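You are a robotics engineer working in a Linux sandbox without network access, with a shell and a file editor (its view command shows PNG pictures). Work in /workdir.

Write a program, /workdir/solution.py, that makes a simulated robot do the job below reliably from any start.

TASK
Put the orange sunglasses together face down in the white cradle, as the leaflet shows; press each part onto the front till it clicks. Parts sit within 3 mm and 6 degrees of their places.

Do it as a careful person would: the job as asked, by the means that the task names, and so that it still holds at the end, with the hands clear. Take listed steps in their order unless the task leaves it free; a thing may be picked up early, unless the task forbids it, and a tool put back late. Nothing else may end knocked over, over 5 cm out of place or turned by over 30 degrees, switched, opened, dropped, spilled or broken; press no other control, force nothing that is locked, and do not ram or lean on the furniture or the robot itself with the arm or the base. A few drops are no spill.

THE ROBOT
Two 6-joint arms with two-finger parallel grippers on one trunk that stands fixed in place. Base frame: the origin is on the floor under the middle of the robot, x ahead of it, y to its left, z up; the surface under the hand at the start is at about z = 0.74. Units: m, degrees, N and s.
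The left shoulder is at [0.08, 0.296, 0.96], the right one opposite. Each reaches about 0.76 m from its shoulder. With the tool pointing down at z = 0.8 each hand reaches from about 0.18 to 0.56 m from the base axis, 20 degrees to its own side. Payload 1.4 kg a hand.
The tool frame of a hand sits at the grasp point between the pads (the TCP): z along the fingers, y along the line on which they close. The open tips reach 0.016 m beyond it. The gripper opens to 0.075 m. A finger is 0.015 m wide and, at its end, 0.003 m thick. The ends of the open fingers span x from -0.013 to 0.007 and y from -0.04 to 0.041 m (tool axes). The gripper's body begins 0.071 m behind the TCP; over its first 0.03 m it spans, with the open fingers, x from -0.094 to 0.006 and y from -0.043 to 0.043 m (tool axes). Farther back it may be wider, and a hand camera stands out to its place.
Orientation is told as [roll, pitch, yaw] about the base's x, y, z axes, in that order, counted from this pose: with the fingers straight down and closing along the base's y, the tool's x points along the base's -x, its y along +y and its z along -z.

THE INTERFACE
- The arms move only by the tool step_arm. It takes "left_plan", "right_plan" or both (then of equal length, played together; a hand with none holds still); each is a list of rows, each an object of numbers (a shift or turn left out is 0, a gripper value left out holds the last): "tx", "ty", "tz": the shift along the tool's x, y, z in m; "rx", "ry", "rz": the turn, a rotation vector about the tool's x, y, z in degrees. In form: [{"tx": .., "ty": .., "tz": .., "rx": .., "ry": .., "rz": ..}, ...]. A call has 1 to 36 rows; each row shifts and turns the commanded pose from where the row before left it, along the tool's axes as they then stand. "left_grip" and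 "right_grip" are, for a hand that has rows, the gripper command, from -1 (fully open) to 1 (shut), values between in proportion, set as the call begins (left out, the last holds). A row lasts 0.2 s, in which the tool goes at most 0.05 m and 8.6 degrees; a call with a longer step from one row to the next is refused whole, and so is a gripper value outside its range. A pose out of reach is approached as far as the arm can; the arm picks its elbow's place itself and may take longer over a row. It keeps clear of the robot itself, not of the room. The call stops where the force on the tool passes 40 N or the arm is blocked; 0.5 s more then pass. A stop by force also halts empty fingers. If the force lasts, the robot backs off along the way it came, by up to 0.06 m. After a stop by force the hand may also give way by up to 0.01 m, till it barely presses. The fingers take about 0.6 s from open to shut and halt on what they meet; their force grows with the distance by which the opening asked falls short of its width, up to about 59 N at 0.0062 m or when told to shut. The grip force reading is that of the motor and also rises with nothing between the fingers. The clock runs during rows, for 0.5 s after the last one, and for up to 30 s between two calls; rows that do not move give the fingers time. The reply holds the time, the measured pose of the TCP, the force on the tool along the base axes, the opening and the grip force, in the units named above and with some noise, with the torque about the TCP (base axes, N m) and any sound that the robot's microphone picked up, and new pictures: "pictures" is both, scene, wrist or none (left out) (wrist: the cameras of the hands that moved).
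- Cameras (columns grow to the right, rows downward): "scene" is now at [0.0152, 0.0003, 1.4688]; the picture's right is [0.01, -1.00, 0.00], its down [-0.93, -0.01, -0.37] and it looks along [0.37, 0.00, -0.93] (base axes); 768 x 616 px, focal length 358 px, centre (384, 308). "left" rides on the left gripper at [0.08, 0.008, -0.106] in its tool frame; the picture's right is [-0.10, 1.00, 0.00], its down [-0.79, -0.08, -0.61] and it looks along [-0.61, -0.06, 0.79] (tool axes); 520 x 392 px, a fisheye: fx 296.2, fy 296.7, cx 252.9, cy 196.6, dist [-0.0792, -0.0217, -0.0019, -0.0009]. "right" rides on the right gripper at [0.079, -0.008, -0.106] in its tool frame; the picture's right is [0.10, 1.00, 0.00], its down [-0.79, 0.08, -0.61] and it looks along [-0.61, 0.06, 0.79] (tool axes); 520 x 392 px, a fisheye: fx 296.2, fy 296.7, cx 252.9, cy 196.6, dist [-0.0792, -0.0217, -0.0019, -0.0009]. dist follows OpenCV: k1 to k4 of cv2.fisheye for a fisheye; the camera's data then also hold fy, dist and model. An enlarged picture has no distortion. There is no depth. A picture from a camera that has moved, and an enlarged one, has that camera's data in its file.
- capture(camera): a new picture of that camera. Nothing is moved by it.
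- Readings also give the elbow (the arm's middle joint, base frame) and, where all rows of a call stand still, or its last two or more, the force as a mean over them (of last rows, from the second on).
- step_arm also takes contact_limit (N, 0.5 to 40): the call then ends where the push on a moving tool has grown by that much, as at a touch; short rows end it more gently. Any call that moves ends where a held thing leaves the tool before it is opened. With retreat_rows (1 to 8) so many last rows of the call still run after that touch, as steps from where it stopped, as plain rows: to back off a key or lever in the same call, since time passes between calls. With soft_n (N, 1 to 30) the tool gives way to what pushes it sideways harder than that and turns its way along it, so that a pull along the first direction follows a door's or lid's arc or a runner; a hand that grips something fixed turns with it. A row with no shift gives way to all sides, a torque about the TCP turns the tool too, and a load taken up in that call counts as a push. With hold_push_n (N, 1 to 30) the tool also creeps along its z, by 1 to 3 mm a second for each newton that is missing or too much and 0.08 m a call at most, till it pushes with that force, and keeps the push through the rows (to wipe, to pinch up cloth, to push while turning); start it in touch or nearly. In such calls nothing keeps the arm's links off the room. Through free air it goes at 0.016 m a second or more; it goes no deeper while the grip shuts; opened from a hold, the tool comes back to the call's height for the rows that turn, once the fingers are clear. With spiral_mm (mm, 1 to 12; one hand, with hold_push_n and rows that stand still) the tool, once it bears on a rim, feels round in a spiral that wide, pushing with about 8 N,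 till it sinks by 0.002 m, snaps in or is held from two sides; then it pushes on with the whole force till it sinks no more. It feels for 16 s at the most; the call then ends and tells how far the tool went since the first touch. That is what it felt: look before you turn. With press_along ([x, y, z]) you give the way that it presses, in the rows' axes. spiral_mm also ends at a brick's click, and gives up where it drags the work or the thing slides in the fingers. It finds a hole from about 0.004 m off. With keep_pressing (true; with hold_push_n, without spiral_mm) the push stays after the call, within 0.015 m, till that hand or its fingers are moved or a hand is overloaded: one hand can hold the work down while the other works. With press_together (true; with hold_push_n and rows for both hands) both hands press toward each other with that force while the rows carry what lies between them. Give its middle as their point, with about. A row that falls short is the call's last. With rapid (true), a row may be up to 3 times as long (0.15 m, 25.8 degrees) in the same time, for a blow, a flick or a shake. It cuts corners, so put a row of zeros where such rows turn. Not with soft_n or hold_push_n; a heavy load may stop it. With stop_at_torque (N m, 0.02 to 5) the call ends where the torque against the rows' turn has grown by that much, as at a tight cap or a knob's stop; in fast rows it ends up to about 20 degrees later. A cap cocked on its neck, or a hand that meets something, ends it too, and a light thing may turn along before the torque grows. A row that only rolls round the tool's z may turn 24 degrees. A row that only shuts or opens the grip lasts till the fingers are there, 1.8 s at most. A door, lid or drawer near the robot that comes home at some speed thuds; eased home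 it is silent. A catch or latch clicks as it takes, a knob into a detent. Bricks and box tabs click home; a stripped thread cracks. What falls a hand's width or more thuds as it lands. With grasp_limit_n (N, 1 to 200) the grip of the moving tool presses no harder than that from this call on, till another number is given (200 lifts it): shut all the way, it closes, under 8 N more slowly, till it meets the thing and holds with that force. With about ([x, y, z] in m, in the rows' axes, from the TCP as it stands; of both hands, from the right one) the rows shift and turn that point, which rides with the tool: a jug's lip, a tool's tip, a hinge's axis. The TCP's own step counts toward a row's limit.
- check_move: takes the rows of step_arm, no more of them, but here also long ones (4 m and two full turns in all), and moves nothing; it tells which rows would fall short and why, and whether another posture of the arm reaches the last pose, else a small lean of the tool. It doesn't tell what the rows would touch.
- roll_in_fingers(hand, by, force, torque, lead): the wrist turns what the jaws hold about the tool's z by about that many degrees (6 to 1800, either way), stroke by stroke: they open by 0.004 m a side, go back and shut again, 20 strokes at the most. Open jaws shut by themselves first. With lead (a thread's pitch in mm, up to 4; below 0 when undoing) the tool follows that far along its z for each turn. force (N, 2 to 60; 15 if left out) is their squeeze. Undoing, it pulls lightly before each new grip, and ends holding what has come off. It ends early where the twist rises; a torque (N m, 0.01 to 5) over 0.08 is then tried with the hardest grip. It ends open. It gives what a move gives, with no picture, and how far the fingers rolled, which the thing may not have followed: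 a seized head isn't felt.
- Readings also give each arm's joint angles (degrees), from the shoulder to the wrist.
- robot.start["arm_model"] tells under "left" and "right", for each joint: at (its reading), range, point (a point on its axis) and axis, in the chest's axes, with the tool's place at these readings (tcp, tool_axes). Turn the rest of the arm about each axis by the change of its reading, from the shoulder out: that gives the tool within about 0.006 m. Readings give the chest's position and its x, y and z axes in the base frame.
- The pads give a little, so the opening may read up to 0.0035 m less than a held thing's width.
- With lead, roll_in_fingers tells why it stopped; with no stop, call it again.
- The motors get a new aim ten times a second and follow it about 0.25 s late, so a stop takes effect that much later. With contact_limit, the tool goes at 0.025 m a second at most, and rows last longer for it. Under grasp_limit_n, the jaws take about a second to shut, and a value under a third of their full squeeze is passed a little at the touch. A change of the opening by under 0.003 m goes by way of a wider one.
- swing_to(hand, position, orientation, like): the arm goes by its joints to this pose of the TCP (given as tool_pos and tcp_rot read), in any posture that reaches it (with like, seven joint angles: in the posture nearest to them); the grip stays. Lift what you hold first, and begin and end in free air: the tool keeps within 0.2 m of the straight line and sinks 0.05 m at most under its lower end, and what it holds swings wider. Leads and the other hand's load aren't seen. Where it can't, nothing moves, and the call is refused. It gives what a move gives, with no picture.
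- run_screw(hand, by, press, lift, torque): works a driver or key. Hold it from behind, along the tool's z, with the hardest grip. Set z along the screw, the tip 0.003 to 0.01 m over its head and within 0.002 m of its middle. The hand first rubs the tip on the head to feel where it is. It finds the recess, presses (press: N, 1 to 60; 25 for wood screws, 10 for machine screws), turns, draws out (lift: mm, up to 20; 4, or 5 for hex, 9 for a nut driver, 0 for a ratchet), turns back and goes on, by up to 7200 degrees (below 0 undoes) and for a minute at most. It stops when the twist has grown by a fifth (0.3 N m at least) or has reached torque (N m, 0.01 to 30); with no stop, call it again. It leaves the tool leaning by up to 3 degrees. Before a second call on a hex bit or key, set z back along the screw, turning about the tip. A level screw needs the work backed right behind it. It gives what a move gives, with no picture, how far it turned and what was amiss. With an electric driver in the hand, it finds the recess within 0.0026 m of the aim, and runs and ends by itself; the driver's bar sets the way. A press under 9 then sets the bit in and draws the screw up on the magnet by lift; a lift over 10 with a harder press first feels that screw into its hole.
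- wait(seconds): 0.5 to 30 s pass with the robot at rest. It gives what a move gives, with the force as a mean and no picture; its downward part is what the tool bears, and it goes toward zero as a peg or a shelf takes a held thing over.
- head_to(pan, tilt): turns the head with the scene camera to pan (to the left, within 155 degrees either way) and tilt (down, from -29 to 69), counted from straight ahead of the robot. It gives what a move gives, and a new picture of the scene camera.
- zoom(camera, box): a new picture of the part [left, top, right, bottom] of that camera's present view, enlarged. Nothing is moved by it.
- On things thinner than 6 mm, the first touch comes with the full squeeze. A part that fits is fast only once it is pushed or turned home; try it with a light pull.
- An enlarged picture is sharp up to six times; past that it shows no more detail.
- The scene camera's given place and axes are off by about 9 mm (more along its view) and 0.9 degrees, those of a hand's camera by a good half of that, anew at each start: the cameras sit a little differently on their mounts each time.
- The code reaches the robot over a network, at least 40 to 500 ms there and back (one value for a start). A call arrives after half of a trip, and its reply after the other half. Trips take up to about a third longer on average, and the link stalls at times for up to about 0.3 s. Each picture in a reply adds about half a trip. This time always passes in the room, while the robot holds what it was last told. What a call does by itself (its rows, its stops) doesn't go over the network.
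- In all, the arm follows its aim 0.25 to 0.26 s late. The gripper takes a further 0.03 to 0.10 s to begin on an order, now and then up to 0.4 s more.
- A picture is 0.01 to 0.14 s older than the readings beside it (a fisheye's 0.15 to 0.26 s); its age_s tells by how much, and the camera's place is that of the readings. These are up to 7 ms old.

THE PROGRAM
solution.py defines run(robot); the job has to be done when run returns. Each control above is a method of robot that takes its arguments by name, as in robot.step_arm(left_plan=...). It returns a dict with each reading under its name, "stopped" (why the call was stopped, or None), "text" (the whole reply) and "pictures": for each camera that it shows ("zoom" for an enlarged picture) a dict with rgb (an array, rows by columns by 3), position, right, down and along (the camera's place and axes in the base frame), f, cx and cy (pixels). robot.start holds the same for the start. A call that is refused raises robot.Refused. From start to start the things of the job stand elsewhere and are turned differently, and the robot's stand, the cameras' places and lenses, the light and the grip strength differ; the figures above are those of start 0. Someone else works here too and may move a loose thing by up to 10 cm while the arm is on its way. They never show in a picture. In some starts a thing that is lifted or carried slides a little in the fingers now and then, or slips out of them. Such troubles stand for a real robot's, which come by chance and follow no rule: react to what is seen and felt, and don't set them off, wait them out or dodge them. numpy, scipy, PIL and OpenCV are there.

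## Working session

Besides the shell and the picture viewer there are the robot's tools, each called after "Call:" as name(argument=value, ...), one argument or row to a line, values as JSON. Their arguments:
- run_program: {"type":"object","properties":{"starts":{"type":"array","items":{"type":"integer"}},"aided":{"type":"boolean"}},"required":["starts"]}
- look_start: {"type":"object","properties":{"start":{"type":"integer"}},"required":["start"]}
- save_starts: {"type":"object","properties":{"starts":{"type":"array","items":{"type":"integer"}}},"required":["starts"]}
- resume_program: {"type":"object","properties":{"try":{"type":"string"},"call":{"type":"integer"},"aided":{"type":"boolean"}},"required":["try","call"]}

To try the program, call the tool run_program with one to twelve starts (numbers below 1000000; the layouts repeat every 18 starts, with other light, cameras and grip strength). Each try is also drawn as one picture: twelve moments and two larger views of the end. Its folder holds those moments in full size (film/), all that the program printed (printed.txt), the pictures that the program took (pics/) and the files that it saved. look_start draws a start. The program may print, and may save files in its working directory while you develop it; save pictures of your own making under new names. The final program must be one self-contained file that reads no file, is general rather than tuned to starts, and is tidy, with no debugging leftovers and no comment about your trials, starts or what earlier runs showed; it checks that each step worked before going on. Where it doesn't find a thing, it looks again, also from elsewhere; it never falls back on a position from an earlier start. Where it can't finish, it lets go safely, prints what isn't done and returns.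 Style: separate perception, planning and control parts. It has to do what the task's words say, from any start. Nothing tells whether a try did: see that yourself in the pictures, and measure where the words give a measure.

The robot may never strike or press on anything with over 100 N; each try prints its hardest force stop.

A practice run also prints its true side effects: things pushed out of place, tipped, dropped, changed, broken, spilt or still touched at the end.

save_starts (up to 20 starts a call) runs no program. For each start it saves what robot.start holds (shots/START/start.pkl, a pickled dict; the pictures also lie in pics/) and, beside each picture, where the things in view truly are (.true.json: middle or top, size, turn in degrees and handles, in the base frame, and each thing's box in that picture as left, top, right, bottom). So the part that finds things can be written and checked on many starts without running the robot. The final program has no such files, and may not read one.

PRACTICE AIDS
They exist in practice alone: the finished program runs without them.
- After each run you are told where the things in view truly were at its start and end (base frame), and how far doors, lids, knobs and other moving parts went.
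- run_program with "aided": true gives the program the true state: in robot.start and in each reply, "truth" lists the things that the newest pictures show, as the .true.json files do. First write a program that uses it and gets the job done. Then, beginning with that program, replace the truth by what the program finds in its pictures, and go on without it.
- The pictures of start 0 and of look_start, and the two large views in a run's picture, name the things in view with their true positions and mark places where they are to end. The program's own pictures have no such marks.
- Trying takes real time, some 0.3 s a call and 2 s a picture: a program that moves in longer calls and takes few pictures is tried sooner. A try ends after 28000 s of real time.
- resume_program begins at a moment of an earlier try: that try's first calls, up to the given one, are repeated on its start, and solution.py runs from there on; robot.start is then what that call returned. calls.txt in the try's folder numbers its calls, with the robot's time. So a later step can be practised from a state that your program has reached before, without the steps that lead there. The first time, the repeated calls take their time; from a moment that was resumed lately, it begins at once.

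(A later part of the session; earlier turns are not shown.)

View /workdir/pics/t1.png

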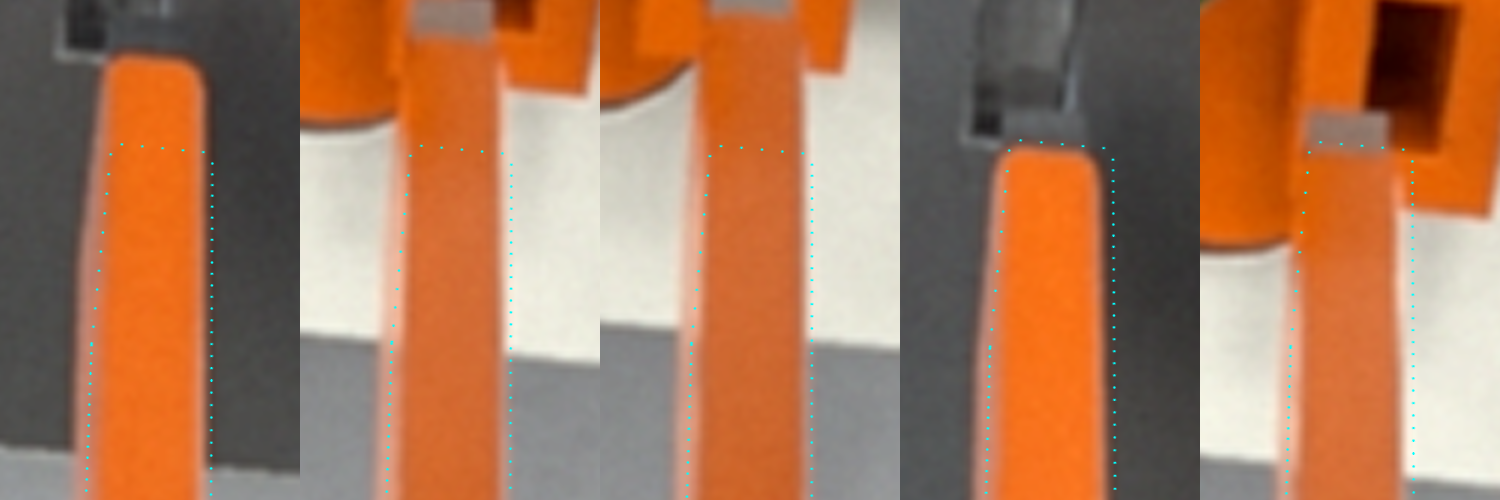

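```bash
cd /workdir; cat src/00_head.py src/10_shapes.py src/15_things.py src/20_track.py
```

```text
"""Assembles the orange sunglasses in the white cradle, in the order of the leaflet."""

from contextlib import suppress

import cv2
import numpy as np
from scipy.spatial.transform import Rotation

MM = 0.001
UP = np.array([0.0, 0.0, 1.0])


# ======================================================================================
# Geometry: poses are 4 x 4 matrices, lengths metres, angles degrees
# ======================================================================================

def pose(rotation=None, position=(0, 0, 0)):
    matrix = np.eye(4)
    if rotation is not None:
        matrix[:3, :3] = rotation
    matrix[:3, 3] = position
    return matrix


def shift(x=0.0, y=0.0, z=0.0):
    return pose(None, (x, y, z))


def turn(axis, degrees):
    return pose(Rotation.from_euler(axis, degrees, degrees=True).as_matrix())


def inverse(matrix):
    return pose(matrix[:3, :3].T, -matrix[:3, :3].T @ matrix[:3, 3])


def apply(matrix, points):
    return np.asarray(points) @ matrix[:3, :3].T + matrix[:3, 3]


def rotation_vector(matrix):
    return Rotation.from_matrix(matrix[:3, :3]).as_rotvec()


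def angle_of(matrix):
    return np.degrees(np.linalg.norm(rotation_vector(matrix)))


def yaw_of(matrix):
    return np.degrees(np.arctan2(matrix[1, 0], matrix[0, 0]))


def tilt_of(matrix):
    return np.degrees(np.arccos(np.clip(matrix[2, 2], -1, 1)))


def to_twist(matrix):
    """The six numbers of a small motion: shift (m) and rotation vector (radians)."""
    return np.r_[matrix[:3, 3], rotation_vector(matrix)]


def from_twist(twist):
    return pose(Rotation.from_rotvec(twist[3:]).as_matrix(), twist[:3])


def unit(vectors):
    return vectors / np.maximum(np.linalg.norm(vectors, axis=-1, keepdims=True), 1e-12)


def wrap(degrees, period=360.0):
    return (degrees + period / 2) % period - period / 2


# ======================================================================================
# Perception: shapes of the things (outlines in millimetres, counter-clockwise)
# ======================================================================================

def oval(half_x, half_y, power, x=0.0, y=0.0, count=40):
    """A superellipse."""
    angle = np.arange(count) * 2 * np.pi / count
    cos, sin = np.cos(angle), np.sin(angle)
    return np.c_[x + half_x * np.sign(cos) * np.abs(cos) ** (2 / power),
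                 y + half_y * np.sign(sin) * np.abs(sin) ** (2 / power)]


def grown(outline, by):
    """A smooth outline moved outward by a distance."""
    along = unit(np.roll(outline, -1, 0) - np.roll(outline, 1, 0))
    return outline + by * along[:, ::-1] * [1, -1]


def arc(x, y, radius, start, end, count=5):
    angle = np.radians(np.linspace(start, end, count))
    return np.c_[x + radius * np.cos(angle), y + radius * np.sin(angle)]


def box(half_x, half_y, radius=0.0, x=0.0, y=0.0):
    corners = [arc(x + sx * (half_x - radius), y + sy * (half_y - radius), radius,
                   90 * i, 90 * i + 90, 5 if radius else 1)
               for i, (sx, sy) in enumerate([(1, 1), (-1, 1), (-1, -1), (1, -1)])]
    return np.vstack(corners)


def mirrored(half):
    """A whole outline from its right half, given from the bottom to the top."""
    return np.vstack([half, half[::-1] * [-1, 1]])


class Prism:
    """An outline, with or without holes, drawn out from one height to another."""

    def __init__(self, outline, low, high, holes=(), top=None, place=np.eye(4)):
        def ring(flat, height):
            return apply(place, np.c_[flat, np.full(len(flat), height)] * MM)

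        self.axis = place[:3, 2]
        self.rings = [(ring(outline, low), ring(outline if top is None else top, high))]
        self.rings += [(ring(hole[::-1], low), ring(hole[::-1], high)) for hole in holes]

    def edges(self):
        """Yields the edges' starts and ends, the normals of their two faces, and if they bound a hole."""
        for number, (low, high) in enumerate(self.rings):
            next_low, next_high = np.roll(low, -1, 0), np.roll(high, -1, 0)
            wall = unit(np.cross(next_low - low, high - low))
            lid, inner = np.tile(self.axis, (len(low), 1)), np.full(len(low), number > 0)
            yield high, next_high, wall, lid, inner
            yield low, next_low, wall, -lid, inner
            yield low, high, wall, np.roll(wall, 1, 0), inner


class Shape:
    """A solid made of prisms, with points strewn along its edges.

    Its contour is the silhouette or, with lids_only, the rim of its top faces. Of a thing that
    is sunk into another, the outer edges count only above a height.
    """

    def __init__(self, prisms, tone, bevel=0.0, spacing=1.0, lids_only=False, above=-1.0):
        self.prisms, self.tone, self.lids_only = prisms, tone, lids_only
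        self.bevel = bevel * MM
        groups = [edge for prism in prisms
                  for i, edge in enumerate(prism.edges()) if i % 3 == 0 or not lids_only]
        start, end, first, second, inner = (np.concatenate(column) for column in zip(*groups))
        length = np.linalg.norm(end - start, axis=1)
        counts = np.maximum(1, np.round(length / (spacing * MM))).astype(int)
        index = np.repeat(np.arange(len(start)), counts)
        part = np.concatenate([(np.arange(n) + 0.5) / n for n in counts])[:, None]
        self.first, self.second = first[index], second[index]
        self.tangents = unit(end - start)[index]
        inward = (self.first + self.second) / (1.001 + np.sum(self.first * self.second, 1))[:, None]
        self.points = start[index] * (1 - part) + end[index] * part - self.bevel * inward
        self.exposed = inner[index] | (self.points[:, 2] > above * MM)
        self.middle = (self.points.min(0) + self.points.max(0)) / 2

    def draw(self, view, place, mask=None):
        """Fills the shape's silhouette into a mask; place is its pose in the camera's frame."""
        mask = np.zeros(view.size[::-1], np.uint8) if mask is None else mask
        for prism in self.prisms:
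            rings = [[np.round(np.clip(view.project(apply(place, ring)), -9e3, 9e3) * 8).astype(np.int32)
                      for ring in pair] for pair in prism.rings]
            for level in (1,) if self.lids_only else (0, 1):
                cv2.fillPoly(mask, [pair[level] for pair in rings], 1, shift=3)
            if not self.lids_only:
                for low, high in rings:
                    for wall in np.stack([low, np.roll(low, -1, 0), np.roll(high, -1, 0), high], 1):
                        cv2.fillConvexPoly(mask, wall, 1, shift=3)
        return mask

    def contour_points(self, place, chosen):
        """The chosen edge points in the camera's frame, with the contour's outward normals."""
        points = apply(place, self.points[chosen])
        outward = (self.first if self.lids_only else self.first + self.second)[chosen] @ place[:3, :3].T
        normals = unit(np.cross(self.tangents[chosen] @ place[:3, :3].T, points))
        normals *= np.sign(np.sum(normals * outward, 1))[:, None]
        return points + self.bevel * normals, normals

    def contour(self, view, place, hidden=None):
        """Indices of the edge points that lie on the contour and in sight."""
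        if self.lids_only:
            chosen = np.arange(len(self.points))
        else:
            sight = self.points - inverse(place)[:3, 3]
            grazed = np.sum(self.first * sight, 1) * np.sum(self.second * sight, 1) < 0
            chosen = np.flatnonzero(grazed & self.exposed)
        points, normals = self.contour_points(place, chosen)
        pixels, across = view.project_edges(points, normals)
        inside = view.contains(pixels, 4) & (points[:, 2] > 0.02)
        chosen, pixels, across = chosen[inside], pixels[inside], across[inside]
        reach = 2.2 + 0.5 * self.bevel * view.focal / points[inside, 2:]
        clear = view.lookup(self.draw(view, place), pixels + across * reach) == 0
        if hidden is not None:
            clear &= view.lookup(hidden, pixels) == 0
        return chosen[clear]



TABLE_Z = 0.74
SIDES = (1, -1)
LENS_X, WALL_Z, LEDGE_Z, FACE_Z, SOCKET_Z, PEG, TANG = 34.5, 2.0, 3.1, 5.1, 14.2, 5.8, 9.0
LEAFLET_WIDTH, LEAFLET_DEPTH, LEAFLET_HEIGHT = 0.42, 0.193, 0.265


def front_outline(margin=0.0):
    """The outline of the front; its origin lies between the lenses, its y points to the brow."""
    rim = oval(30.75 + margin, 25.36 + margin, 2.6, LENS_X)
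    end = [[64.9 + margin, 7.1 - margin], [73.5 + margin, 7.1 - margin],
           [73.5 + margin, 23 + margin], [66 + margin, 23 + margin]]
    return mirrored(np.vstack([[[3.5 - margin, 2.1 - margin]], rim[20:], rim[:1], end,
                               arc(59, 24.15, 7 + margin, 0, 90)]))


def socket_prisms(place):
    return [Prism(box(6.05, 7.95, 0, side * 67.45, 15.05), 0, SOCKET_Z, place=place) for side in SIDES]


def front_shape(empty_rims=SIDES, above=-1.0, place=np.eye(4)):
    """The front, with holes in the rims that have no lens."""
    solids = [(front_outline(), 0, FACE_Z, [oval(26.4, 20.9, 2.8, side * LENS_X) for side in empty_rims])]
    for side in empty_rims:
        solids.append((oval(27, 21.5, 2.8, side * LENS_X), 0, LEDGE_Z, [oval(24, 18.5, 2.9, side * LENS_X)]))
    for side in SIDES:
        solids.append((oval(1.8, 1.8, 2, side * 22, 26, 12), FACE_Z, FACE_Z + PEG))
    return Shape([Prism(*solid, place=place) for solid in solids] + socket_prisms(place), "orange", 0.7, above=above)


def lens_outline(x=0.0):
    return oval(25.85, 20.35, 2.8, x)


def glazing_shape(sides, place):
    """What stands out of the front of the lenses in it."""
    return Shape([Prism(lens_outline(side * LENS_X), FACE_Z - 0.4, LEDGE_Z + 4, place=place) for side in sides],
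                 "green", 0.7)


def cradle_shape():
    """The two walls of the cradle, in the frame of the front that lies in it."""
    slot, near, far = 18.1, -39.8, 46.0
    pocket = front_outline(1.09)
    pocket = pocket[:len(pocket) // 2]
    pocket = pocket[pocket[:, 0] > slot + 1]
    wall = np.vstack([[[slot, near]], arc(80, near + 7.9, 7.9, -90, 0), arc(80, far - 7.9, 7.9, 0, 90),
                      [[slot, far], [slot, pocket[-1, 1]]], pocket[::-1], [[slot, -23.0]]])
    return Shape([Prism(wall, 0, WALL_Z), Prism(wall[::-1] * [-1, 1], 0, WALL_Z)], "white", lids_only=True)


def pad_shape():
    top = mirrored(np.vstack([[[3.2, -7.45]], arc(8.73, -18.38, 2.06, -163, 17, 7), [[6.45, -4]],
                              arc(4.55, 5.6, 1.9, 0, 90)]))
    return Shape([Prism(top, 7, 13), Prism(box(6.45, 7.5, 1.9), 0, 7)], "cream", 0.5, 0.6)


def temple_shape(tang):
    """A temple on end; its origin lies on the shoulder above the tang, its hook points to -y."""
    outline = np.array([[5.7, 0], [3.26, 92.4], [-17.1, 129.6], [-24.1, 125.7], [-3.26, 90.7], [-5.7, 0]])
    on_edge = pose([[0, 0, 1], [1, 0, 0], [0, 1, 0]])
    return Shape([Prism(outline, -2.5, 2.5, place=on_edge)] + [Prism(box(2, 3.5), -TANG, 1)] * tang, "orange", 0.6)


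def finger_shape(opening, whole=False):
    """The fingertips in the tool's frame or, if whole, all of the gripper that its camera sees."""
    levels = [(-30, 1.37, 15.29), (-11.18, 0.21, 7.71), (16, 0, 2.85)]  # height, inner and outer face
    prisms = []
    if whole:
        levels.insert(0, (-58, 1.4, 30))
        prisms.append(Prism(box(53, 70, 0, -41), -100, -54))
    for side in SIDES:
        def section(z, inner, outer):
            far, inner, outer = -4.07 - 0.94 * (16 - z), opening / 2 / MM + inner, opening / 2 / MM + outer
            return np.array([[far, inner], [7, inner], [7, outer], [far, outer]])[::side] * [1, side]

        prisms += [Prism(section(*low), low[0], high[0], top=section(*high))
                   for low, high in zip(levels, levels[1:])]
    return Shape(prisms, "black", 0.1, 0.7)


class Kind:
    """A sort of thing: its shape, the heights above the table at which it rests, and its symmetry."""

    def __init__(self, name, shape, rests, period=360, whole=None):
        self.name, self.shape, self.period = name, shape, period
        self.whole = whole or shape  # with what is not of its colour
        self.rests = [TABLE_Z + rest * MM for rest in rests]


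CRADLE = Kind("cradle", cradle_shape(), [22])
FRONT = Kind("front", front_shape(), [24, 0])
LENS = Kind("lens", Shape([Prism(lens_outline(), 0, 4)], "green", 0.7), [24, 0], 180)
PAD = Kind("nose pad", pad_shape(), [0])
BAR = Kind("brow bar", Shape([Prism(box(42.5, 4.5, 4.4), 0, 12)], "black", 0.7), [0], 180)
TEMPLE = Kind("temple", temple_shape(tang=False), [20], whole=temple_shape(tang=True))

# ======================================================================================
# Perception: pictures, and fitting a shape to them
# ======================================================================================

GREY = 130.0  # pictures are balanced so that the table has this level in each colour


def creaminess(red, green, blue):
    warmth = cv2.GaussianBlur((red - blue) / (red + blue + 10), (0, 0), 1.3)
    return 8 * np.minimum(warmth, 0.1) - 2.5 * np.maximum(warmth - 0.2, 0)


TONES = {  # each is high on a thing of that colour and low around it
    "orange": lambda r, g, b: np.maximum((r - b) / (r + b + 20), 0),
    "green": lambda r, g, b: 1.5 * np.maximum((g - r) / (g + r + 20), -0.05),
    "black": lambda r, g, b: -0.5 * np.log(r + g + b + 25),
    "white": lambda r, g, b: 0.8 * np.log(g + 2 * b + 40),
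    "cream": creaminess,
}
EDGE_WEIGHT = 0.3  # neighbouring edge points err together, so each counts for less than one
SWELL = 0.00015


class View:
    """A picture with its camera's data."""

    def __init__(self, picture, balance=1.0):
        self.rgb = np.float32(picture["rgb"] * np.asarray(balance))
        self.size = self.rgb.shape[1::-1]
        axes = np.array([picture["right"], picture["down"], picture["along"]]).T
        self.camera = pose(Rotation.from_matrix(axes).as_matrix(), picture["position"])
        self.focal = picture["f"]
        self.scale = np.array([picture["f"], picture.get("fy", picture["f"])])
        self.centre = np.array([picture["cx"], picture["cy"]]) - 0.5
        self.fisheye = picture.get("dist") if picture.get("model") == "fisheye" else None
        self._tones = {}

    def tone(self, name):
        if name not in self._tones:
            smooth = cv2.GaussianBlur(self.rgb, (0, 0), 0.7)
            self._tones[name] = TONES[name](*cv2.split(smooth)).astype(np.float32)
        return self._tones[name]

    def project(self, points):
        """Pixels of points that are given in the camera's frame."""
        if self.fisheye is None:
            return self.centre + self.scale * points[..., :2] / np.maximum(points[..., 2:], 0.005)
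        radius = np.linalg.norm(points[..., :2], axis=-1, keepdims=True)
        angle = np.minimum(np.arctan2(radius, points[..., 2:]), 1.3)
        bent = angle * np.polyval(np.r_[self.fisheye[::-1], 1], angle ** 2)
        return self.centre + self.scale * points[..., :2] * bent / np.maximum(radius, 1e-9)

    def project_edges(self, points, normals):
        """Pixels of contour points, and the directions across the contour there."""
        pixels = self.project(points)
        along = unit(self.project(points + 1e-4 * np.cross(normals, unit(points))) - pixels)
        across = along[:, ::-1] * [1, -1]
        outward = self.project(points + 1e-4 * normals) - pixels
        return pixels, across * np.sign(np.sum(across * outward, 1))[:, None]

    def ray(self, pixel):
        """The direction, in the camera's frame, in which a pixel looks."""
        flat = (np.asarray(pixel, float) - self.centre) / self.scale
        if self.fisheye is None:
            return unit(np.r_[flat, 1.0])
        angles = np.linspace(0, 1.3, 131)
        bent = angles * np.polyval(np.r_[self.fisheye[::-1], 1], angles ** 2)
        angle = np.interp(np.linalg.norm(flat), bent, angles)
        return np.r_[unit(flat) * np.sin(angle), np.cos(angle)]

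    def on_plane(self, pixels, height):
        """Where the rays through pixels meet a level plane, in the base frame."""
        rays = np.array([self.ray(pixel) for pixel in np.reshape(pixels, (-1, 2))]) @ self.camera[:3, :3].T
        return self.camera[:3, 3] + rays * (height - self.camera[2, 3]) / np.minimum(rays[:, 2:], -0.05)

    def box_around(self, points, margin, least):
        """A square part of the picture that holds points of the camera's frame."""
        pixels = np.clip(self.project(points), 0, self.size)
        low, high = pixels.min(0), pixels.max(0)
        half = max((high - low).max() / 2 + margin * self.focal / np.linalg.norm(points.mean(0)), least / 2)
        half = min(half, min(self.size) / 2)
        middle = np.clip((low + high) / 2, half, np.array(self.size) - half)
        return [float(value) for value in np.r_[middle - half, middle + half]]

    def balance(self):
        """The gains that would turn the table in this picture grey."""
        grid = np.stack(np.meshgrid(np.linspace(0.3, 0.55, 25), np.linspace(-0.3, 0.3, 60), TABLE_Z), -1)
        pixels = self.project(apply(inverse(self.camera), grid.reshape(-1, 3)))
        colours = self.lookup(cv2.blur(self.rgb, (3, 3)), pixels[self.contains(pixels, 20)])
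        light = colours.sum(1)
        plain = colours[np.abs(light / np.median(light) - 1) < 0.15]
        return GREY * 3 / np.median(light) / np.median(plain / plain.mean(1, keepdims=True), 0)

    def contains(self, pixels, margin=0):
        return np.all((pixels >= margin) & (pixels <= np.array(self.size) - 1 - margin), axis=-1)

    def lookup(self, image, pixels):
        column, row = np.clip(np.round(pixels), 0, np.array(self.size) - 1).astype(int).T
        return image[row, column]


def widened(mask, pixels):
    return cv2.dilate(mask, cv2.getStructuringElement(cv2.MORPH_ELLIPSE, (2 * int(pixels) + 1,) * 2))


def profiles(image, pixels, across, reach):
    """The image along short lines that cross a contour from within."""
    steps = np.arange(-reach, reach + 1, dtype=np.float32)[None, :, None]
    total = 0
    for side in (-1.2, 0.0, 1.2):
        grid = ((pixels + side * across[:, ::-1] * [1, -1])[:, None] + steps * across[:, None]).astype(np.float32)
        total = total + cv2.remap(image, grid, None, cv2.INTER_LINEAR, borderMode=cv2.BORDER_REPLICATE)
    return total / 3


def find_edges(view, tone, pixels, across, reach):
    """How far outward of each contour point the picture's edge lies, and how strong it is."""
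    line = profiles(view.tone(tone), pixels, across, reach + 2)
    drop = line[:, :-2] - line[:, 2:]
    steps = np.arange(-reach, reach + 1)
    peaks = np.where((drop[:, 1:-1] >= drop[:, :-2]) & (drop[:, 1:-1] >= drop[:, 2:]), drop[:, 1:-1], 0)
    best = np.argmax(peaks * np.exp(-0.5 * (steps / reach) ** 2), 1)
    strength = np.maximum(peaks[np.arange(len(best)), best], 0)
    offset = steps[best].astype(float)
    colours = profiles(view.rgb, pixels + across * offset[:, None], across, 3)
    contrast = colours[:, :2].mean(1) - colours[:, -2:].mean(1)
    slope = np.maximum(np.einsum("nsc,nc->ns", colours[:, :-1] - colours[:, 1:], contrast), 0) ** 2
    offset += slope @ np.arange(-2.5, 3) / np.maximum(slope.sum(1), 1e-6)
    return offset, strength


class Fit:
    """A shape's pose in a camera's frame, with how well the pictures bear it out."""

    def __init__(self, place, support=0.0, count=0, information=np.zeros((6, 6))):
        self.place, self.support, self.count, self.information = place, support, count, information


def match_contour(shape, view, place, hidden, reach, swell):
    """Edge offsets (pixels), their weights, and their derivatives by the shape's motion and swelling."""
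    chosen = shape.contour(view, place, hidden)
    if len(chosen) == 0:
        return np.zeros(0), np.zeros(0), np.zeros((0, 7))
    points, normals = shape.contour_points(place, chosen)
    points = points + swell * normals
    pixels, across = view.project_edges(points, normals)
    offset, strength = find_edges(view, shape.tone, pixels, across, reach)
    gain = np.sum((view.project(points + 1e-4 * normals) - pixels) * across, 1) / 1e-4
    local = normals @ place[:3, :3]
    slopes = np.c_[local, np.cross(shape.points[chosen], local), np.ones(len(chosen))] * gain[:, None]
    return offset, np.clip(strength / 0.12, 0, 1) * (strength > 0.025), slopes


def refine(sights, place, prior, slack, reaches=(8, 5, 3, 3, 2)):
    """Moves a thing till its contour lies on the edges in pictures that were taken from one spot.

    Each sight is a shape, a view and a mask of what is hidden in it. The pose is drawn toward
    prior within slack: three lengths and three angles (radians) in the thing's frame. Blur and
    glare make things look a little fatter or leaner, so each sight may also swell.
    """
    pull = np.diag(np.r_[slack, [SWELL] * len(sights)] ** -2.0)
    swells = np.zeros(len(sights))
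    for reach in reaches:
        matches = [match_contour(shape, view, place, hidden, reach, swell)
                   for (shape, view, hidden), swell in zip(sights, swells)]
        offset, trust, slopes = (np.concatenate(column) for column in zip(*matches))
        owners = np.repeat(np.eye(len(sights)), [len(match[0]) for match in matches], 0)
        slopes = np.c_[slopes[:, :6], slopes[:, 6:] * owners]
        drift, step = np.r_[to_twist(inverse(place) @ prior), -swells], np.zeros(len(pull))
        for width in (reach, reach / 2, reach / 3, reach / 4):
            weight = EDGE_WEIGHT * trust / (1 + ((offset - slopes @ step) / width) ** 2) ** 2 / max(1, reach / 3)
            information = slopes.T @ (slopes * weight[:, None])
            step = np.linalg.solve(information + pull, slopes.T @ (weight * offset) + pull @ drift)
        place = place @ from_twist(step[:6])
        swells = np.clip(swells + step[6:], -3 * SWELL, 3 * SWELL)
    agreeing = (np.abs(offset - slopes @ step) < 1.3) & (trust > 0)
    fit = Fit(place, agreeing.sum() / max(len(offset), 1), int(agreeing.sum()), information[:6, :6])
    note(None, fit, swells)
    return fit


def turned_about_middle(shape, yaw):
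    return shift(*shape.middle) @ turn("z", yaw) @ shift(*-shape.middle)


def search(shape, view, place, span, yaws=(0,), hidden=None, keep=1):
    """The best poses when the shape slides over the picture by up to span pixels and turns."""
    shrink = max(1.0, span / 30)
    tone = view.tone(shape.tone)
    tone = cv2.resize(cv2.GaussianBlur(tone, (0, 0), 0.6 * shrink), None, fx=1 / shrink, fy=1 / shrink,
                      interpolation=cv2.INTER_AREA)
    slope = np.dstack(np.gradient(tone)[::-1])
    slope /= np.linalg.norm(slope, axis=2, keepdims=True) + 0.04
    cells = int(np.ceil(span / shrink))
    slope = np.pad(slope, ((cells + 1, cells + 1), (cells + 1, cells + 1), (0, 0)))
    found = []
    for yaw in yaws:
        turned = place @ turned_about_middle(shape, yaw)
        chosen = shape.contour(view, turned, hidden)
        chosen = chosen[::max(1, len(chosen) // 120)]
        if len(chosen) < 8:
            continue
        pixels, across = view.project_edges(*shape.contour_points(turned, chosen))
        corners = np.round((pixels + 0.5) / shrink + 0.5).astype(int)
        score = -sum(slope[row:row + 2 * cells + 1, column:column + 2 * cells + 1] @ normal
                     for (column, row), normal in zip(corners, across.astype(np.float32))) / len(chosen)
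        moved = (np.array(np.unravel_index(np.argmax(score), score.shape))[::-1] - cells) * shrink
        middle = apply(turned, shape.middle)
        swing = np.cross(unit(middle), view.ray(view.project(middle) + moved))
        found.append((score.max(), from_twist(np.r_[0, 0, 0, swing]) @ turned))
    return [candidate for _, candidate in sorted(found, key=lambda item: -item[0])[:keep]]


def acquire(sights, place, span, yaws, slack, keep=3, level=False):
    """The best fit within span (metres) of a pose, at any of these turns about its z.

    A level thing is sought in the pose's own plane, another at the pose's distance.
    """
    shape, view, hidden = sights[0]
    middle = apply(place, shape.middle)
    fits = []
    for candidate in search(shape, view, place, span * view.focal / np.linalg.norm(middle), yaws, hidden, keep):
        moved = apply(candidate, shape.middle)
        if level:
            moved *= (middle @ place[:3, 2]) / (moved @ place[:3, 2])
        turned = place @ turn("z", yaw_of(inverse(place) @ candidate) * (len(yaws) > 1))
        prior = shift(*moved) @ pose(turned[:3, :3]) @ shift(*-shape.middle)
        fits.append(refine(sights, prior, prior, slack, (16, 12, 8, 5, 3, 3, 2)))
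    return max(fits, key=lambda fit: fit.support * fit.count, default=Fit(place))
```

```bash
cd /workdir; cat src/30_scene.py src/35_eye.py src/40_chain.py
```

```text
# ======================================================================================
# Perception: finding the things with the scene camera
# ======================================================================================

WORK_AREA = np.array([[0.08, -0.62], [0.85, 0.58]])
HEAD_POSES = [(0, 57), (22, 55), (-22, 55), (0, 45), (0, 67)]  # pan and tilt
CELL = 0.004


def colour_masks(view):
    """Masks of each tone, from strict to lenient."""
    red, green, blue = cv2.split(cv2.GaussianBlur(view.rgb, (0, 0), 0.6) / np.float32(GREY))
    light = (red + green + blue) / 3
    around = cv2.medianBlur(np.clip(light * 100, 1, 255).astype(np.uint8), 61) / 100
    warmth = (red - blue) / (red + blue + 0.1)
    greenness = (green - red) / (green + red + 0.1)
    smooth = cv2.GaussianBlur(light, (0, 0), 1.2)
    flat = np.hypot(*np.gradient(smooth)) < 0.02 * around
    plain = np.maximum(np.abs(cv2.blur(warmth, (5, 5))), np.abs(cv2.blur(greenness, (5, 5)))) < 0.06
    return {"bare": flat & plain & (np.abs(smooth - around) < 0.12 * around) & (around > 0.55),
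            "orange": [warmth > level for level in (0.5, 0.35, 0.2, 0.1)],
            "green": [greenness > level for level in (0.25, 0.12)],
            "black": [(light < level * around) & (greenness < 0.12) & (warmth < 0.2) for level in (0.45, 0.65)],
            "white": [(light > level * around) & (warmth < 0.15) for level in (1.2, 1.12, 1.06)],
            "cream": [(light > level * around) & (warmth < 0.15) for level in (1.2, 1.12, 1.06)],
            "paper": [(light > 0.9) & (warmth < 0.15) & (cv2.GaussianBlur(warmth, (0, 0), 1.5) > level)
                      for level in (0.025, 0.015, 0.035)]}


def hulls(mask, least_area):
    outlines = cv2.findContours(mask.astype(np.uint8), cv2.RETR_EXTERNAL, cv2.CHAIN_APPROX_SIMPLE)[0]
    found = [cv2.convexHull(outline) for outline in outlines]
    return sorted((hull for hull in found if cv2.contourArea(hull) >= least_area), key=cv2.contourArea)[::-1]


def extent(points):
    """The middle, the length and width, and the heading of the least rectangle round points."""
    middle, size, heading = cv2.minAreaRect(np.float32(points[:, :2] / MM))
    return np.array(middle) * MM, np.sort(size)[::-1] * MM, heading + 90 * (size[1] > size[0])


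def in_work_area(point):
    return bool(np.all((point[:2] > WORK_AREA[0]) & (point[:2] < WORK_AREA[1])))


def find_leaflet(view, masks):
    """The pose of the leaflet's foot, with y pointing behind it, and its outline in the picture."""
    for mask in masks["paper"]:
        for hull in hulls(cv2.morphologyEx(mask.astype(np.uint8), cv2.MORPH_OPEN, np.ones((5, 5))), 4000):
            corners = view.on_plane(cv2.approxPolyDP(hull, 0.03 * cv2.arcLength(hull, True), True), TABLE_Z)
            near = corners[np.argsort(corners[:, 0])[:2]]
            left, right = near[np.argsort(-near[:, 1])]
            if abs(np.linalg.norm(right - left) - LEAFLET_WIDTH) < 0.04 and in_work_area((left + right) / 2):
                heading = np.degrees(np.arctan2(*(right - left)[1::-1]))
                return shift(*(left + right) / 2) @ turn("z", heading), hull
    return None, None


def size_seen(view, kind, place, height):
    """The length and width of a thing's outline when that is cast on a level plane."""
    pixels = view.project(apply(inverse(view.camera) @ place, kind.shape.points[::4]))
    return extent(view.on_plane(cv2.convexHull(np.float32(pixels)), height))[1]


def candidates(view, masks, kind, height):
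    """Level poses at which a blob has about this kind's colour and size, the likeliest first."""
    middle_z = height + kind.shape.middle[2]
    rated = []
    for mask in masks[kind.shape.tone]:
        for hull in hulls(mask, 8):
            middle, size, heading = extent(view.on_plane(hull, middle_z))
            place = shift(*middle, middle_z) @ turn("z", heading) @ shift(*-kind.shape.middle)
            if in_work_area(middle):
                misfit = [np.abs(np.log((size + 0.012) / (size_seen(view, kind, option, middle_z) + 0.01)))
                          for option in (place, place @ turned_about_middle(kind.shape, 90))]
                rated.append((np.min(misfit @ np.array([1.5, 1.0])), place))
    return [place for misfit, place in sorted(rated, key=lambda item: item[0]) if misfit < 0.9]


def middle_of(kind, place):
    return apply(place, kind.shape.middle)


class Scene:
    """What the head's camera sees of the table."""

    def __init__(self, robot):
        self.robot = robot
        self.view = self.balance = self.masks = self.leaflet = self.leaflet_outline = None

    def look(self, pan, tilt):
        picture = self.robot.head_to(pan=pan, tilt=tilt)["pictures"]["scene"]
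        self.balance = View(picture).balance()
        self.view = View(picture, self.balance)
        self.masks = colour_masks(self.view)
        leaflet, self.leaflet_outline = find_leaflet(self.view, self.masks)
        self.leaflet = self.leaflet if leaflet is None else leaflet

    def printed(self, point):
        """Whether what seems to be at a point is a picture on the leaflet."""
        if self.leaflet_outline is None:
            return False
        pixel = self.view.project(apply(inverse(self.view.camera), point))
        _, behind, above = apply(inverse(self.leaflet), point)
        return (cv2.pointPolygonTest(self.leaflet_outline, tuple(map(float, pixel)), False) > 0
                and behind > above * LEAFLET_DEPTH / 2 / LEAFLET_HEIGHT - 0.01)

    def shows(self, kind, place):
        """Whether the picture has a kind's colour where such a thing is thought to be."""
        pixels = self.view.project(apply(inverse(self.view.camera) @ place, kind.shape.points))
        return self.view.lookup(widened(np.uint8(self.masks[kind.shape.tone][-1]), 3), pixels).mean() > 0.8

    def chart(self, height):
        """A grid of points at a height, and for each whether bare table is seen in its direction."""
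        grid = np.stack(np.meshgrid(np.arange(0.1, 0.75, CELL), np.arange(-0.5, 0.5, CELL), height), -1)[:, :, 0]
        pixels = self.view.project(apply(inverse(self.view.camera), grid.reshape(-1, 3)))
        bare = self.view.lookup(self.masks["bare"], pixels) & self.view.contains(pixels, 4)
        return grid, np.uint8(bare).reshape(grid.shape[:2])

    def free_spots(self, radius, count=10):
        """Points on the table, well spread, with nothing but bare table within a radius."""
        grid, bare = self.chart(TABLE_Z)
        room = CELL * cv2.distanceTransform(np.pad(bare, 1), cv2.DIST_L2, 5)[1:-1, 1:-1]
        spots = []
        for point in sorted(grid[room > radius], key=lambda point: np.hypot(point[0] - 0.36, 0.5 * point[1])):
            if len(spots) < count and all(np.linalg.norm(point - spot) > 0.06 for spot in spots):
                spots.append(point)
        return spots

    def clutter(self, kind, place):
        """Points on the tops of the low things that stand round a part."""
        grid, bare = self.chart(CRADLE.rests[0])
        points = grid[widened(bare, 2) == 0]
        points = points[np.linalg.norm(points - place[:3, 3], axis=1) < 0.16]
        to_camera = inverse(self.view.camera)
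        itself = widened(kind.shape.draw(self.view, to_camera @ place), 9)
        return points[self.view.lookup(itself, self.view.project(apply(to_camera, points))) == 0]

    def enlarge(self, points, margin):
        box = self.view.box_around(apply(inverse(self.view.camera), points), margin, 104)
        return View(self.robot.zoom(camera="scene", box=box)["pictures"]["zoom"], self.balance)

    def confirm(self, kind, guess):
        """The pose of a thing near a guess, by an enlarged picture, or None."""
        view = self.enlarge(apply(guess, kind.shape.points), 0.03)
        fit = acquire([(kind.shape, view, None)], inverse(view.camera) @ guess, 0.025,
                      np.arange(0, kind.period, 7.5), (0.03, 0.03, 0.02, 0.015, 0.015, 0.3))
        if fit.support < 0.6:
            return None
        seen = view.camera @ fit.place
        height = min(kind.rests, key=lambda rest: abs(rest - seen[2, 3]) + 0.008 * (rest != kind.rests[0]))
        middle = view.on_plane(view.project(middle_of(kind, fit.place)), height + kind.shape.middle[2])[0]
        return shift(*middle) @ turn("z", yaw_of(seen)) @ shift(*-kind.shape.middle)

    def find(self, kind, count=1, ignore=lambda point: False):
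        """The poses of up to so many things of a kind."""
        found, tried = [], []
        for guess in candidates(self.view, self.masks, kind, kind.rests[0]):
            middle = middle_of(kind, guess)
            if len(found) == count or len(tried) >= count + 4:
                break
            if self.printed(middle) or ignore(middle) or any(np.linalg.norm(middle - at) < 0.02 for at in tried):
                continue
            tried.append(middle)
            place = self.confirm(kind, guess)
            if place is not None and all(np.linalg.norm(place[:3, 3] - at[:3, 3]) > 0.02 for at in found):
                found.append(place)
        return found

# ======================================================================================
# Perception: measuring with a hand's camera
# ======================================================================================

LEAST_FIELD = 0.075  # a closer look would show the shapes' flaws rather than more detail
FLAT = (0.002, 0.002, 1e-4, 1e-3, 1e-3, 0.03)  # the slack of a thing that can only slide on a plane


def levelled(place):
    return shift(*place[:2, 3]) @ turn("z", yaw_of(place))


class Work:
    """The cradle and what has been put together in it so far."""

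    def __init__(self, cradle):
        self.cradle = cradle
        self.play = np.eye(4)  # how the front lies in the cradle
        self.done = []  # the steps whose parts are in

    def place_of(self, step):
        return self.cradle @ self.play @ step.seat

    def holds(self, point):
        """Whether a point lies over the cradle."""
        return bool(np.all(np.abs(apply(inverse(self.cradle), point)[:2]) < [0.088, 0.046]))

    def sights(self, view, place, hidden):
        """Sights of the cradle, the front and its lenses, for the cradle at a pose in the camera's frame."""
        def covering(shapes, mask):
            drawn = np.zeros_like(mask)
            for shape, seat in shapes:
                shape.draw(view, place @ seat, drawn)
            return mask | widened(drawn, view.focal / 150)

        if not self.done:
            return [(CRADLE.shape, view, hidden)]
        glazed = [np.sign(step.seat[0, 3]) for step in self.done if step.kind is LENS]
        front = front_shape([side for side in SIDES if side not in glazed], WALL_Z + 0.5, self.play)
        hidden = covering([(step.kind.shape, self.play @ step.seat) for step in self.done
                           if step.kind not in (FRONT, LENS)], hidden)
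        walls = (CRADLE.shape, view, front.draw(view, place, hidden.copy()))
        if not glazed:
            return [walls, (front, view, hidden)]
        lenses, sockets = glazing_shape(glazed, self.play), Shape(socket_prisms(self.play), "orange", spacing=20)
        return [walls, (front, view, covering([(lenses, np.eye(4))], hidden)),
                (lenses, view, covering([(sockets, np.eye(4))], hidden))]


class Eye:
    """The camera of a hand."""

    def __init__(self, robot, hand):
        self.robot, self.hand = robot, hand
        self.optics = View(robot.start["pictures"][hand.side])
        self.given_mount = inverse(hand.read_tool) @ self.optics.camera
        self.mount = self.given_mount
        self.balance = 1.0

    def capture(self):
        return View(self.robot.capture(camera=self.hand.side)["pictures"][self.hand.side], self.balance)

    def enlarge(self, points, margin):
        """An enlarged picture of points that are given in the base frame."""
        points = apply(inverse(self.camera), points)
        least = LEAST_FIELD * self.optics.focal / np.linalg.norm(points.mean(0))
        box = self.optics.box_around(points, margin, max(least, 80))
        return View(self.robot.zoom(camera=self.hand.side, box=box)["pictures"]["zoom"], self.balance)

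    def balance_colours(self):
        self.balance = self.balance * self.capture().balance()

    @property
    def camera(self):
        return self.hand.tool @ self.mount

    def covered(self, view, load=None):
        """A mask of what the gripper hides, and the load in it."""
        tool = inverse(self.mount)
        mask = finger_shape(self.hand.opening + 0.0005, whole=True).draw(view, tool)
        if load:
            load.kind.whole.draw(view, tool @ load.place, mask)
        return widened(mask, 2 + view.focal / 200)

    def finger_sight(self):
        """An enlarged picture of the fingertips as they stand, with their roots masked."""
        given = inverse(self.given_mount)
        tips = np.array([[0.007, -0.042, 0.016], [0.007, 0.042, 0.016], [0.007, 0.0, -0.024]])
        box = self.optics.box_around(apply(given, tips), 0.012, 80)
        view = View(self.robot.zoom(camera=self.hand.side, box=box)["pictures"]["zoom"])
        roots = np.zeros(view.size[::-1], np.uint8)
        roots[int(view.project(apply(given, tips[2]))[1]):] = 1
        return finger_shape(self.hand.opening), view, roots

    def calibrate(self, sights):
        """Finds how the camera sits on the hand from sights of the fingers; tells whether it did."""
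        given = inverse(self.given_mount)
        slack = (0.004,) * 3 + (0.006,) * 3
        first = acquire(sights[:1], given, 0.016, (0,), slack)
        fit = refine(sights, first.place, given, slack, (14, 10, 8, 5, 3, 3, 2))
        note('calib', round(fit.support, 2), tw(given @ inverse(fit.place)))
        if fit.support > 0.6:
            self.mount = inverse(fit.place)
        return fit.support > 0.6

    def learn(self, fit, cradle):
        """Corrects the arm's model by a fit of the cradle."""
        seen = self.camera @ fit.place
        axes = np.kron(np.eye(2), seen[:3, :3])
        spread = np.array([0.003, 0.003, 0.002, 0.005, 0.005, 0.01])
        doubt = np.linalg.inv(fit.information / 10 + np.eye(6)) + np.diag(spread ** 2)
        self.hand.chain.learn(self.hand.angles, seen, cradle, axes @ doubt @ axes.T)

    def locate(self, kind, expected, span, yaws=(0,)):
        """The pose of a part that stands level at its expected height, within span, or None."""
        view = self.enlarge(apply(expected, kind.shape.points), span + 0.008)
        camera = self.camera
        slack = (0.02, 0.02, 0.002 if kind is FRONT else 0.0003, 0.01, 0.01, 0.02 if kind is TEMPLE else 0.3)
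        fit = acquire([(kind.shape, view, self.covered(view))], inverse(camera) @ expected, span, yaws, slack,
                      level=True)
        note('locate', round(fit.support, 2), fit.count, pw(camera @ fit.place))
        return camera @ fit.place if fit.support > 0.55 and fit.count > 40 else None

    def fit_work(self, view, work, hidden, span, tilt):
        """The fit of the cradle with what is in it, or None. It corrects the arm's model, too."""
        expected = inverse(self.camera) @ work.cradle
        slack = (0.02, 0.02, 0.003 + span / 4, tilt, tilt, 0.2)
        yaws = (0,) if span < 0.02 else (-8, -4, 0, 4, 8)
        sights = work.sights(view, expected, hidden)
        rough = acquire(sights[1:] + sights[:1], expected, span, yaws, slack, len(yaws) // 2 + 1)
        fit = refine(work.sights(view, rough.place, hidden), rough.place, expected, slack, (4, 3, 2, 2))
        note(None, self, (round(fit.support, 2), tw(inverse(expected) @ fit.place)))
        if fit.support < 0.55 or fit.count < 80:
            return None
        self.learn(fit, work.cradle)
        return fit

    def locate_work(self, work, span=0.012, tilt=0.015):
        """The pose of the front, or of its place in the empty cradle, as this hand sees it; or None."""
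        view = self.capture()
        hidden = self.covered(view, self.hand.load)
        fit = self.fit_work(view, work, hidden, span, tilt)
        if fit is None or not work.done:
            return fit and self.camera @ fit.place
        sights = work.sights(view, fit.place, hidden)
        walls = refine(sights[:1], fit.place, fit.place, (0.002, 0.002, 0.001, 0.005, 0.005, 0.03), (4, 3, 2))
        front = refine(sights[1:], walls.place, walls.place, FLAT, (6, 4, 3, 2))
        if front.support < 0.5:
            front = acquire(sights[1:], walls.place, 0.02, (-8, -4, 0, 4, 8), FLAT, level=True)
        note(None, self, (*self.swells, round(walls.support, 2), round(front.support, 2)))
        if front.support < 0.5:
            return None
        place = front.place @ work.play
        work.play = levelled(inverse(walls.place) @ place)
        return self.camera @ place

    def inspect_front(self, work):
        """The fits, in the cradle's frame, of the front if it lies flat and if it may lean; or None."""
        view = self.enlarge(apply(work.cradle, CRADLE.shape.points), 0.008)
        hidden = self.covered(view)
        cradle = self.fit_work(view, work, hidden, 0.012, 0.02)
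        if cradle is None:
            return None
        sights = [(front_shape(above=WALL_Z + 0.5), view, hidden)]
        flat = acquire(sights, cradle.place, 0.008, (0,), FLAT, level=True)
        leaning = refine(sights, flat.place, flat.place, (0.003, 0.003, 0.003, 0.1, 0.1, 0.05))
        for fit in (flat, leaning):
            fit.place = inverse(cradle.place) @ fit.place
        return flat, leaning

    def measure_load(self, load, slide, swivel):
        """The fit, in the tool's frame, of the part in the fingers, which may have moved by about so much."""
        shape = load.kind.shape
        view = self.enlarge(apply(self.hand.tool @ load.place, shape.points), 0.01)
        sights, expected = [(shape, view, self.covered(view))], inverse(self.mount) @ load.place
        fit = refine(sights, expected, expected, load.slack(slide, swivel), (12, 8, 5, 3, 3, 2))
        for span, slack in ((0.008, load.slack(slide, swivel)), (0.015, load.slack([0.005] * 3, 0.2))):
            if fit.support < 0.7:
                moved = acquire(sights, expected, span, (0,), slack, keep=1)
                fit = moved if moved.support > fit.support + 0.15 else fit
        fit.place = self.mount @ fit.place
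        return fit

# ======================================================================================
# Planning: the arm's kinematics
# ======================================================================================

JOINTS = [0, 1, 3, 4, 5, 6]  # the third of the seven readings is a dummy
JOINT_MARGIN, LEAST_ELBOW_BEND, EASY_ELBOW_BEND = 3.0, 22.0, 58.0
FARTHEST = 0.76


class Chain:
    """Forward and inverse kinematics of one arm, for many postures at a time.

    Its errors are what the hand camera has shown so far: an offset of each joint (radians)
    and a level shift between the arm and the scene camera (metres).
    """

    def __init__(self, start, side):
        model = start["arm_model"][side]
        chest = pose(np.array(start["chest axes"]).T, start["chest position"])
        self.zero = np.array(model["at"])[JOINTS]
        self.limits = np.array(model["range"])[JOINTS].T + [[JOINT_MARGIN], [-JOINT_MARGIN]]
        self.limits[0, 2] = LEAST_ELBOW_BEND
        self.points = apply(chest, np.array(model["point"])[JOINTS])
        self.axes = unit(np.array(model["axis"])[JOINTS] @ chest[:3, :3].T)
        tool = chest @ pose(np.array(model["tool_axes"]).T, model["tcp"])
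        self.tool = pose(Rotation.from_matrix(tool[:3, :3]).as_matrix(), tool[:3, 3])
        self.errors = np.zeros(8)
        self.doubt = np.diag(np.r_[np.radians([1, 1, 1.5, 3, 3, 3]), 0.015, 0.015] ** 2)

    def forward(self, angles, as_read=False):
        """Tool poses, and their twists per radian of each joint, for rows of joint angles."""
        angles = np.atleast_2d(angles)
        errors = self.errors * (not as_read)
        link = np.tile(shift(*errors[6:]), (len(angles), 1, 1))
        axes, points = [], []
        for axis, point, change in zip(self.axes, self.points, (np.radians(angles - self.zero) + errors[:6]).T):
            axes.append(link[:, :3, :3] @ axis)
            points.append(link[:, :3, :3] @ point + link[:, :3, 3])
            joint = np.tile(np.eye(4), (len(angles), 1, 1))
            joint[:, :3, :3] = Rotation.from_rotvec(change[:, None] * axis).as_matrix()
            joint[:, :3, 3] = point - joint[:, :3, :3] @ point
            link = link @ joint
        tools = link @ self.tool
        axes, points = np.stack(axes, 1), np.stack(points, 1)
        jacobians = np.concatenate([np.cross(axes, tools[:, None, :3, 3] - points), axes], 2)
        return tools, jacobians.transpose(0, 2, 1)

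    def solve(self, goals):
        """Joint angles for tool poses, and whether each pose is reached."""
        goals = np.reshape(goals, (-1, 4, 4))
        outward = goals[:, :2, 3] - self.points[0, :2]
        bearing = np.degrees(np.arctan2(outward[:, 1], outward[:, 0]))
        heading = np.degrees(np.arctan2(-goals[:, 0, 1], goals[:, 1, 1]))
        angles = np.tile([0.0, 35, 95, 45, 90, 0], (len(goals), 1))
        angles[:, [0, 5]] = np.c_[bearing, wrap(bearing - heading)] * self.axes[0, 2]
        angles, reached = np.clip(angles, *self.limits), np.zeros(len(goals), bool)
        active = np.flatnonzero(np.linalg.norm(outward, axis=1) < FARTHEST)
        for _ in range(30):
            if len(active) == 0:
                break
            tools, jacobians = self.forward(angles[active])
            turns = Rotation.from_matrix(goals[active, :3, :3] @ tools[:, :3, :3].transpose(0, 2, 1)).as_rotvec()
            errors = np.c_[goals[active, :3, 3] - tools[:, :3, 3], turns]
            transposed = jacobians.transpose(0, 2, 1)
            steps = np.linalg.solve(transposed @ jacobians + 2e-5 * np.eye(6), transposed @ errors[..., None])
            steps = np.degrees(steps[..., 0])
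            steps *= np.minimum(1, 20 / (np.abs(steps).max(1, keepdims=True) + 1e-9))
            angles[active] = np.clip(angles[active] + steps, *self.limits)
            reached[active] = np.abs(errors).max(1) < 3e-4
            active = active[~reached[active]]
        return angles, reached

    def correction(self, angles):
        """What turns the tool's pose as read into its true pose, near this posture."""
        return self.forward(angles)[0][0] @ inverse(self.forward(angles, as_read=True)[0][0])

    def learn(self, angles, seen, known, spread):
        """Updates the errors from a thing seen at one pose that is known, within spread, at another."""
        (tool,), (jacobian,) = self.forward(angles)
        jacobian[:3] += np.cross(jacobian[3:].T, seen[:3, 3] - tool[:3, 3]).T
        slopes = np.c_[jacobian, np.eye(6)[:, :2]]
        miss = np.r_[known[:3, 3] - seen[:3, 3], rotation_vector(known @ inverse(seen))]
        expected = slopes @ self.doubt @ slopes.T + spread
        expected += np.diag(np.maximum(miss ** 2 / 4 - np.diag(expected), 0) * 20)  # disbelieves outliers
        gain = self.doubt @ slopes.T @ np.linalg.inv(expected)
        self.errors = self.errors + gain @ miss
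        self.doubt = self.doubt - gain @ slopes @ self.doubt + np.diag([0.003] * 6 + [0.001] * 2) ** 2
```

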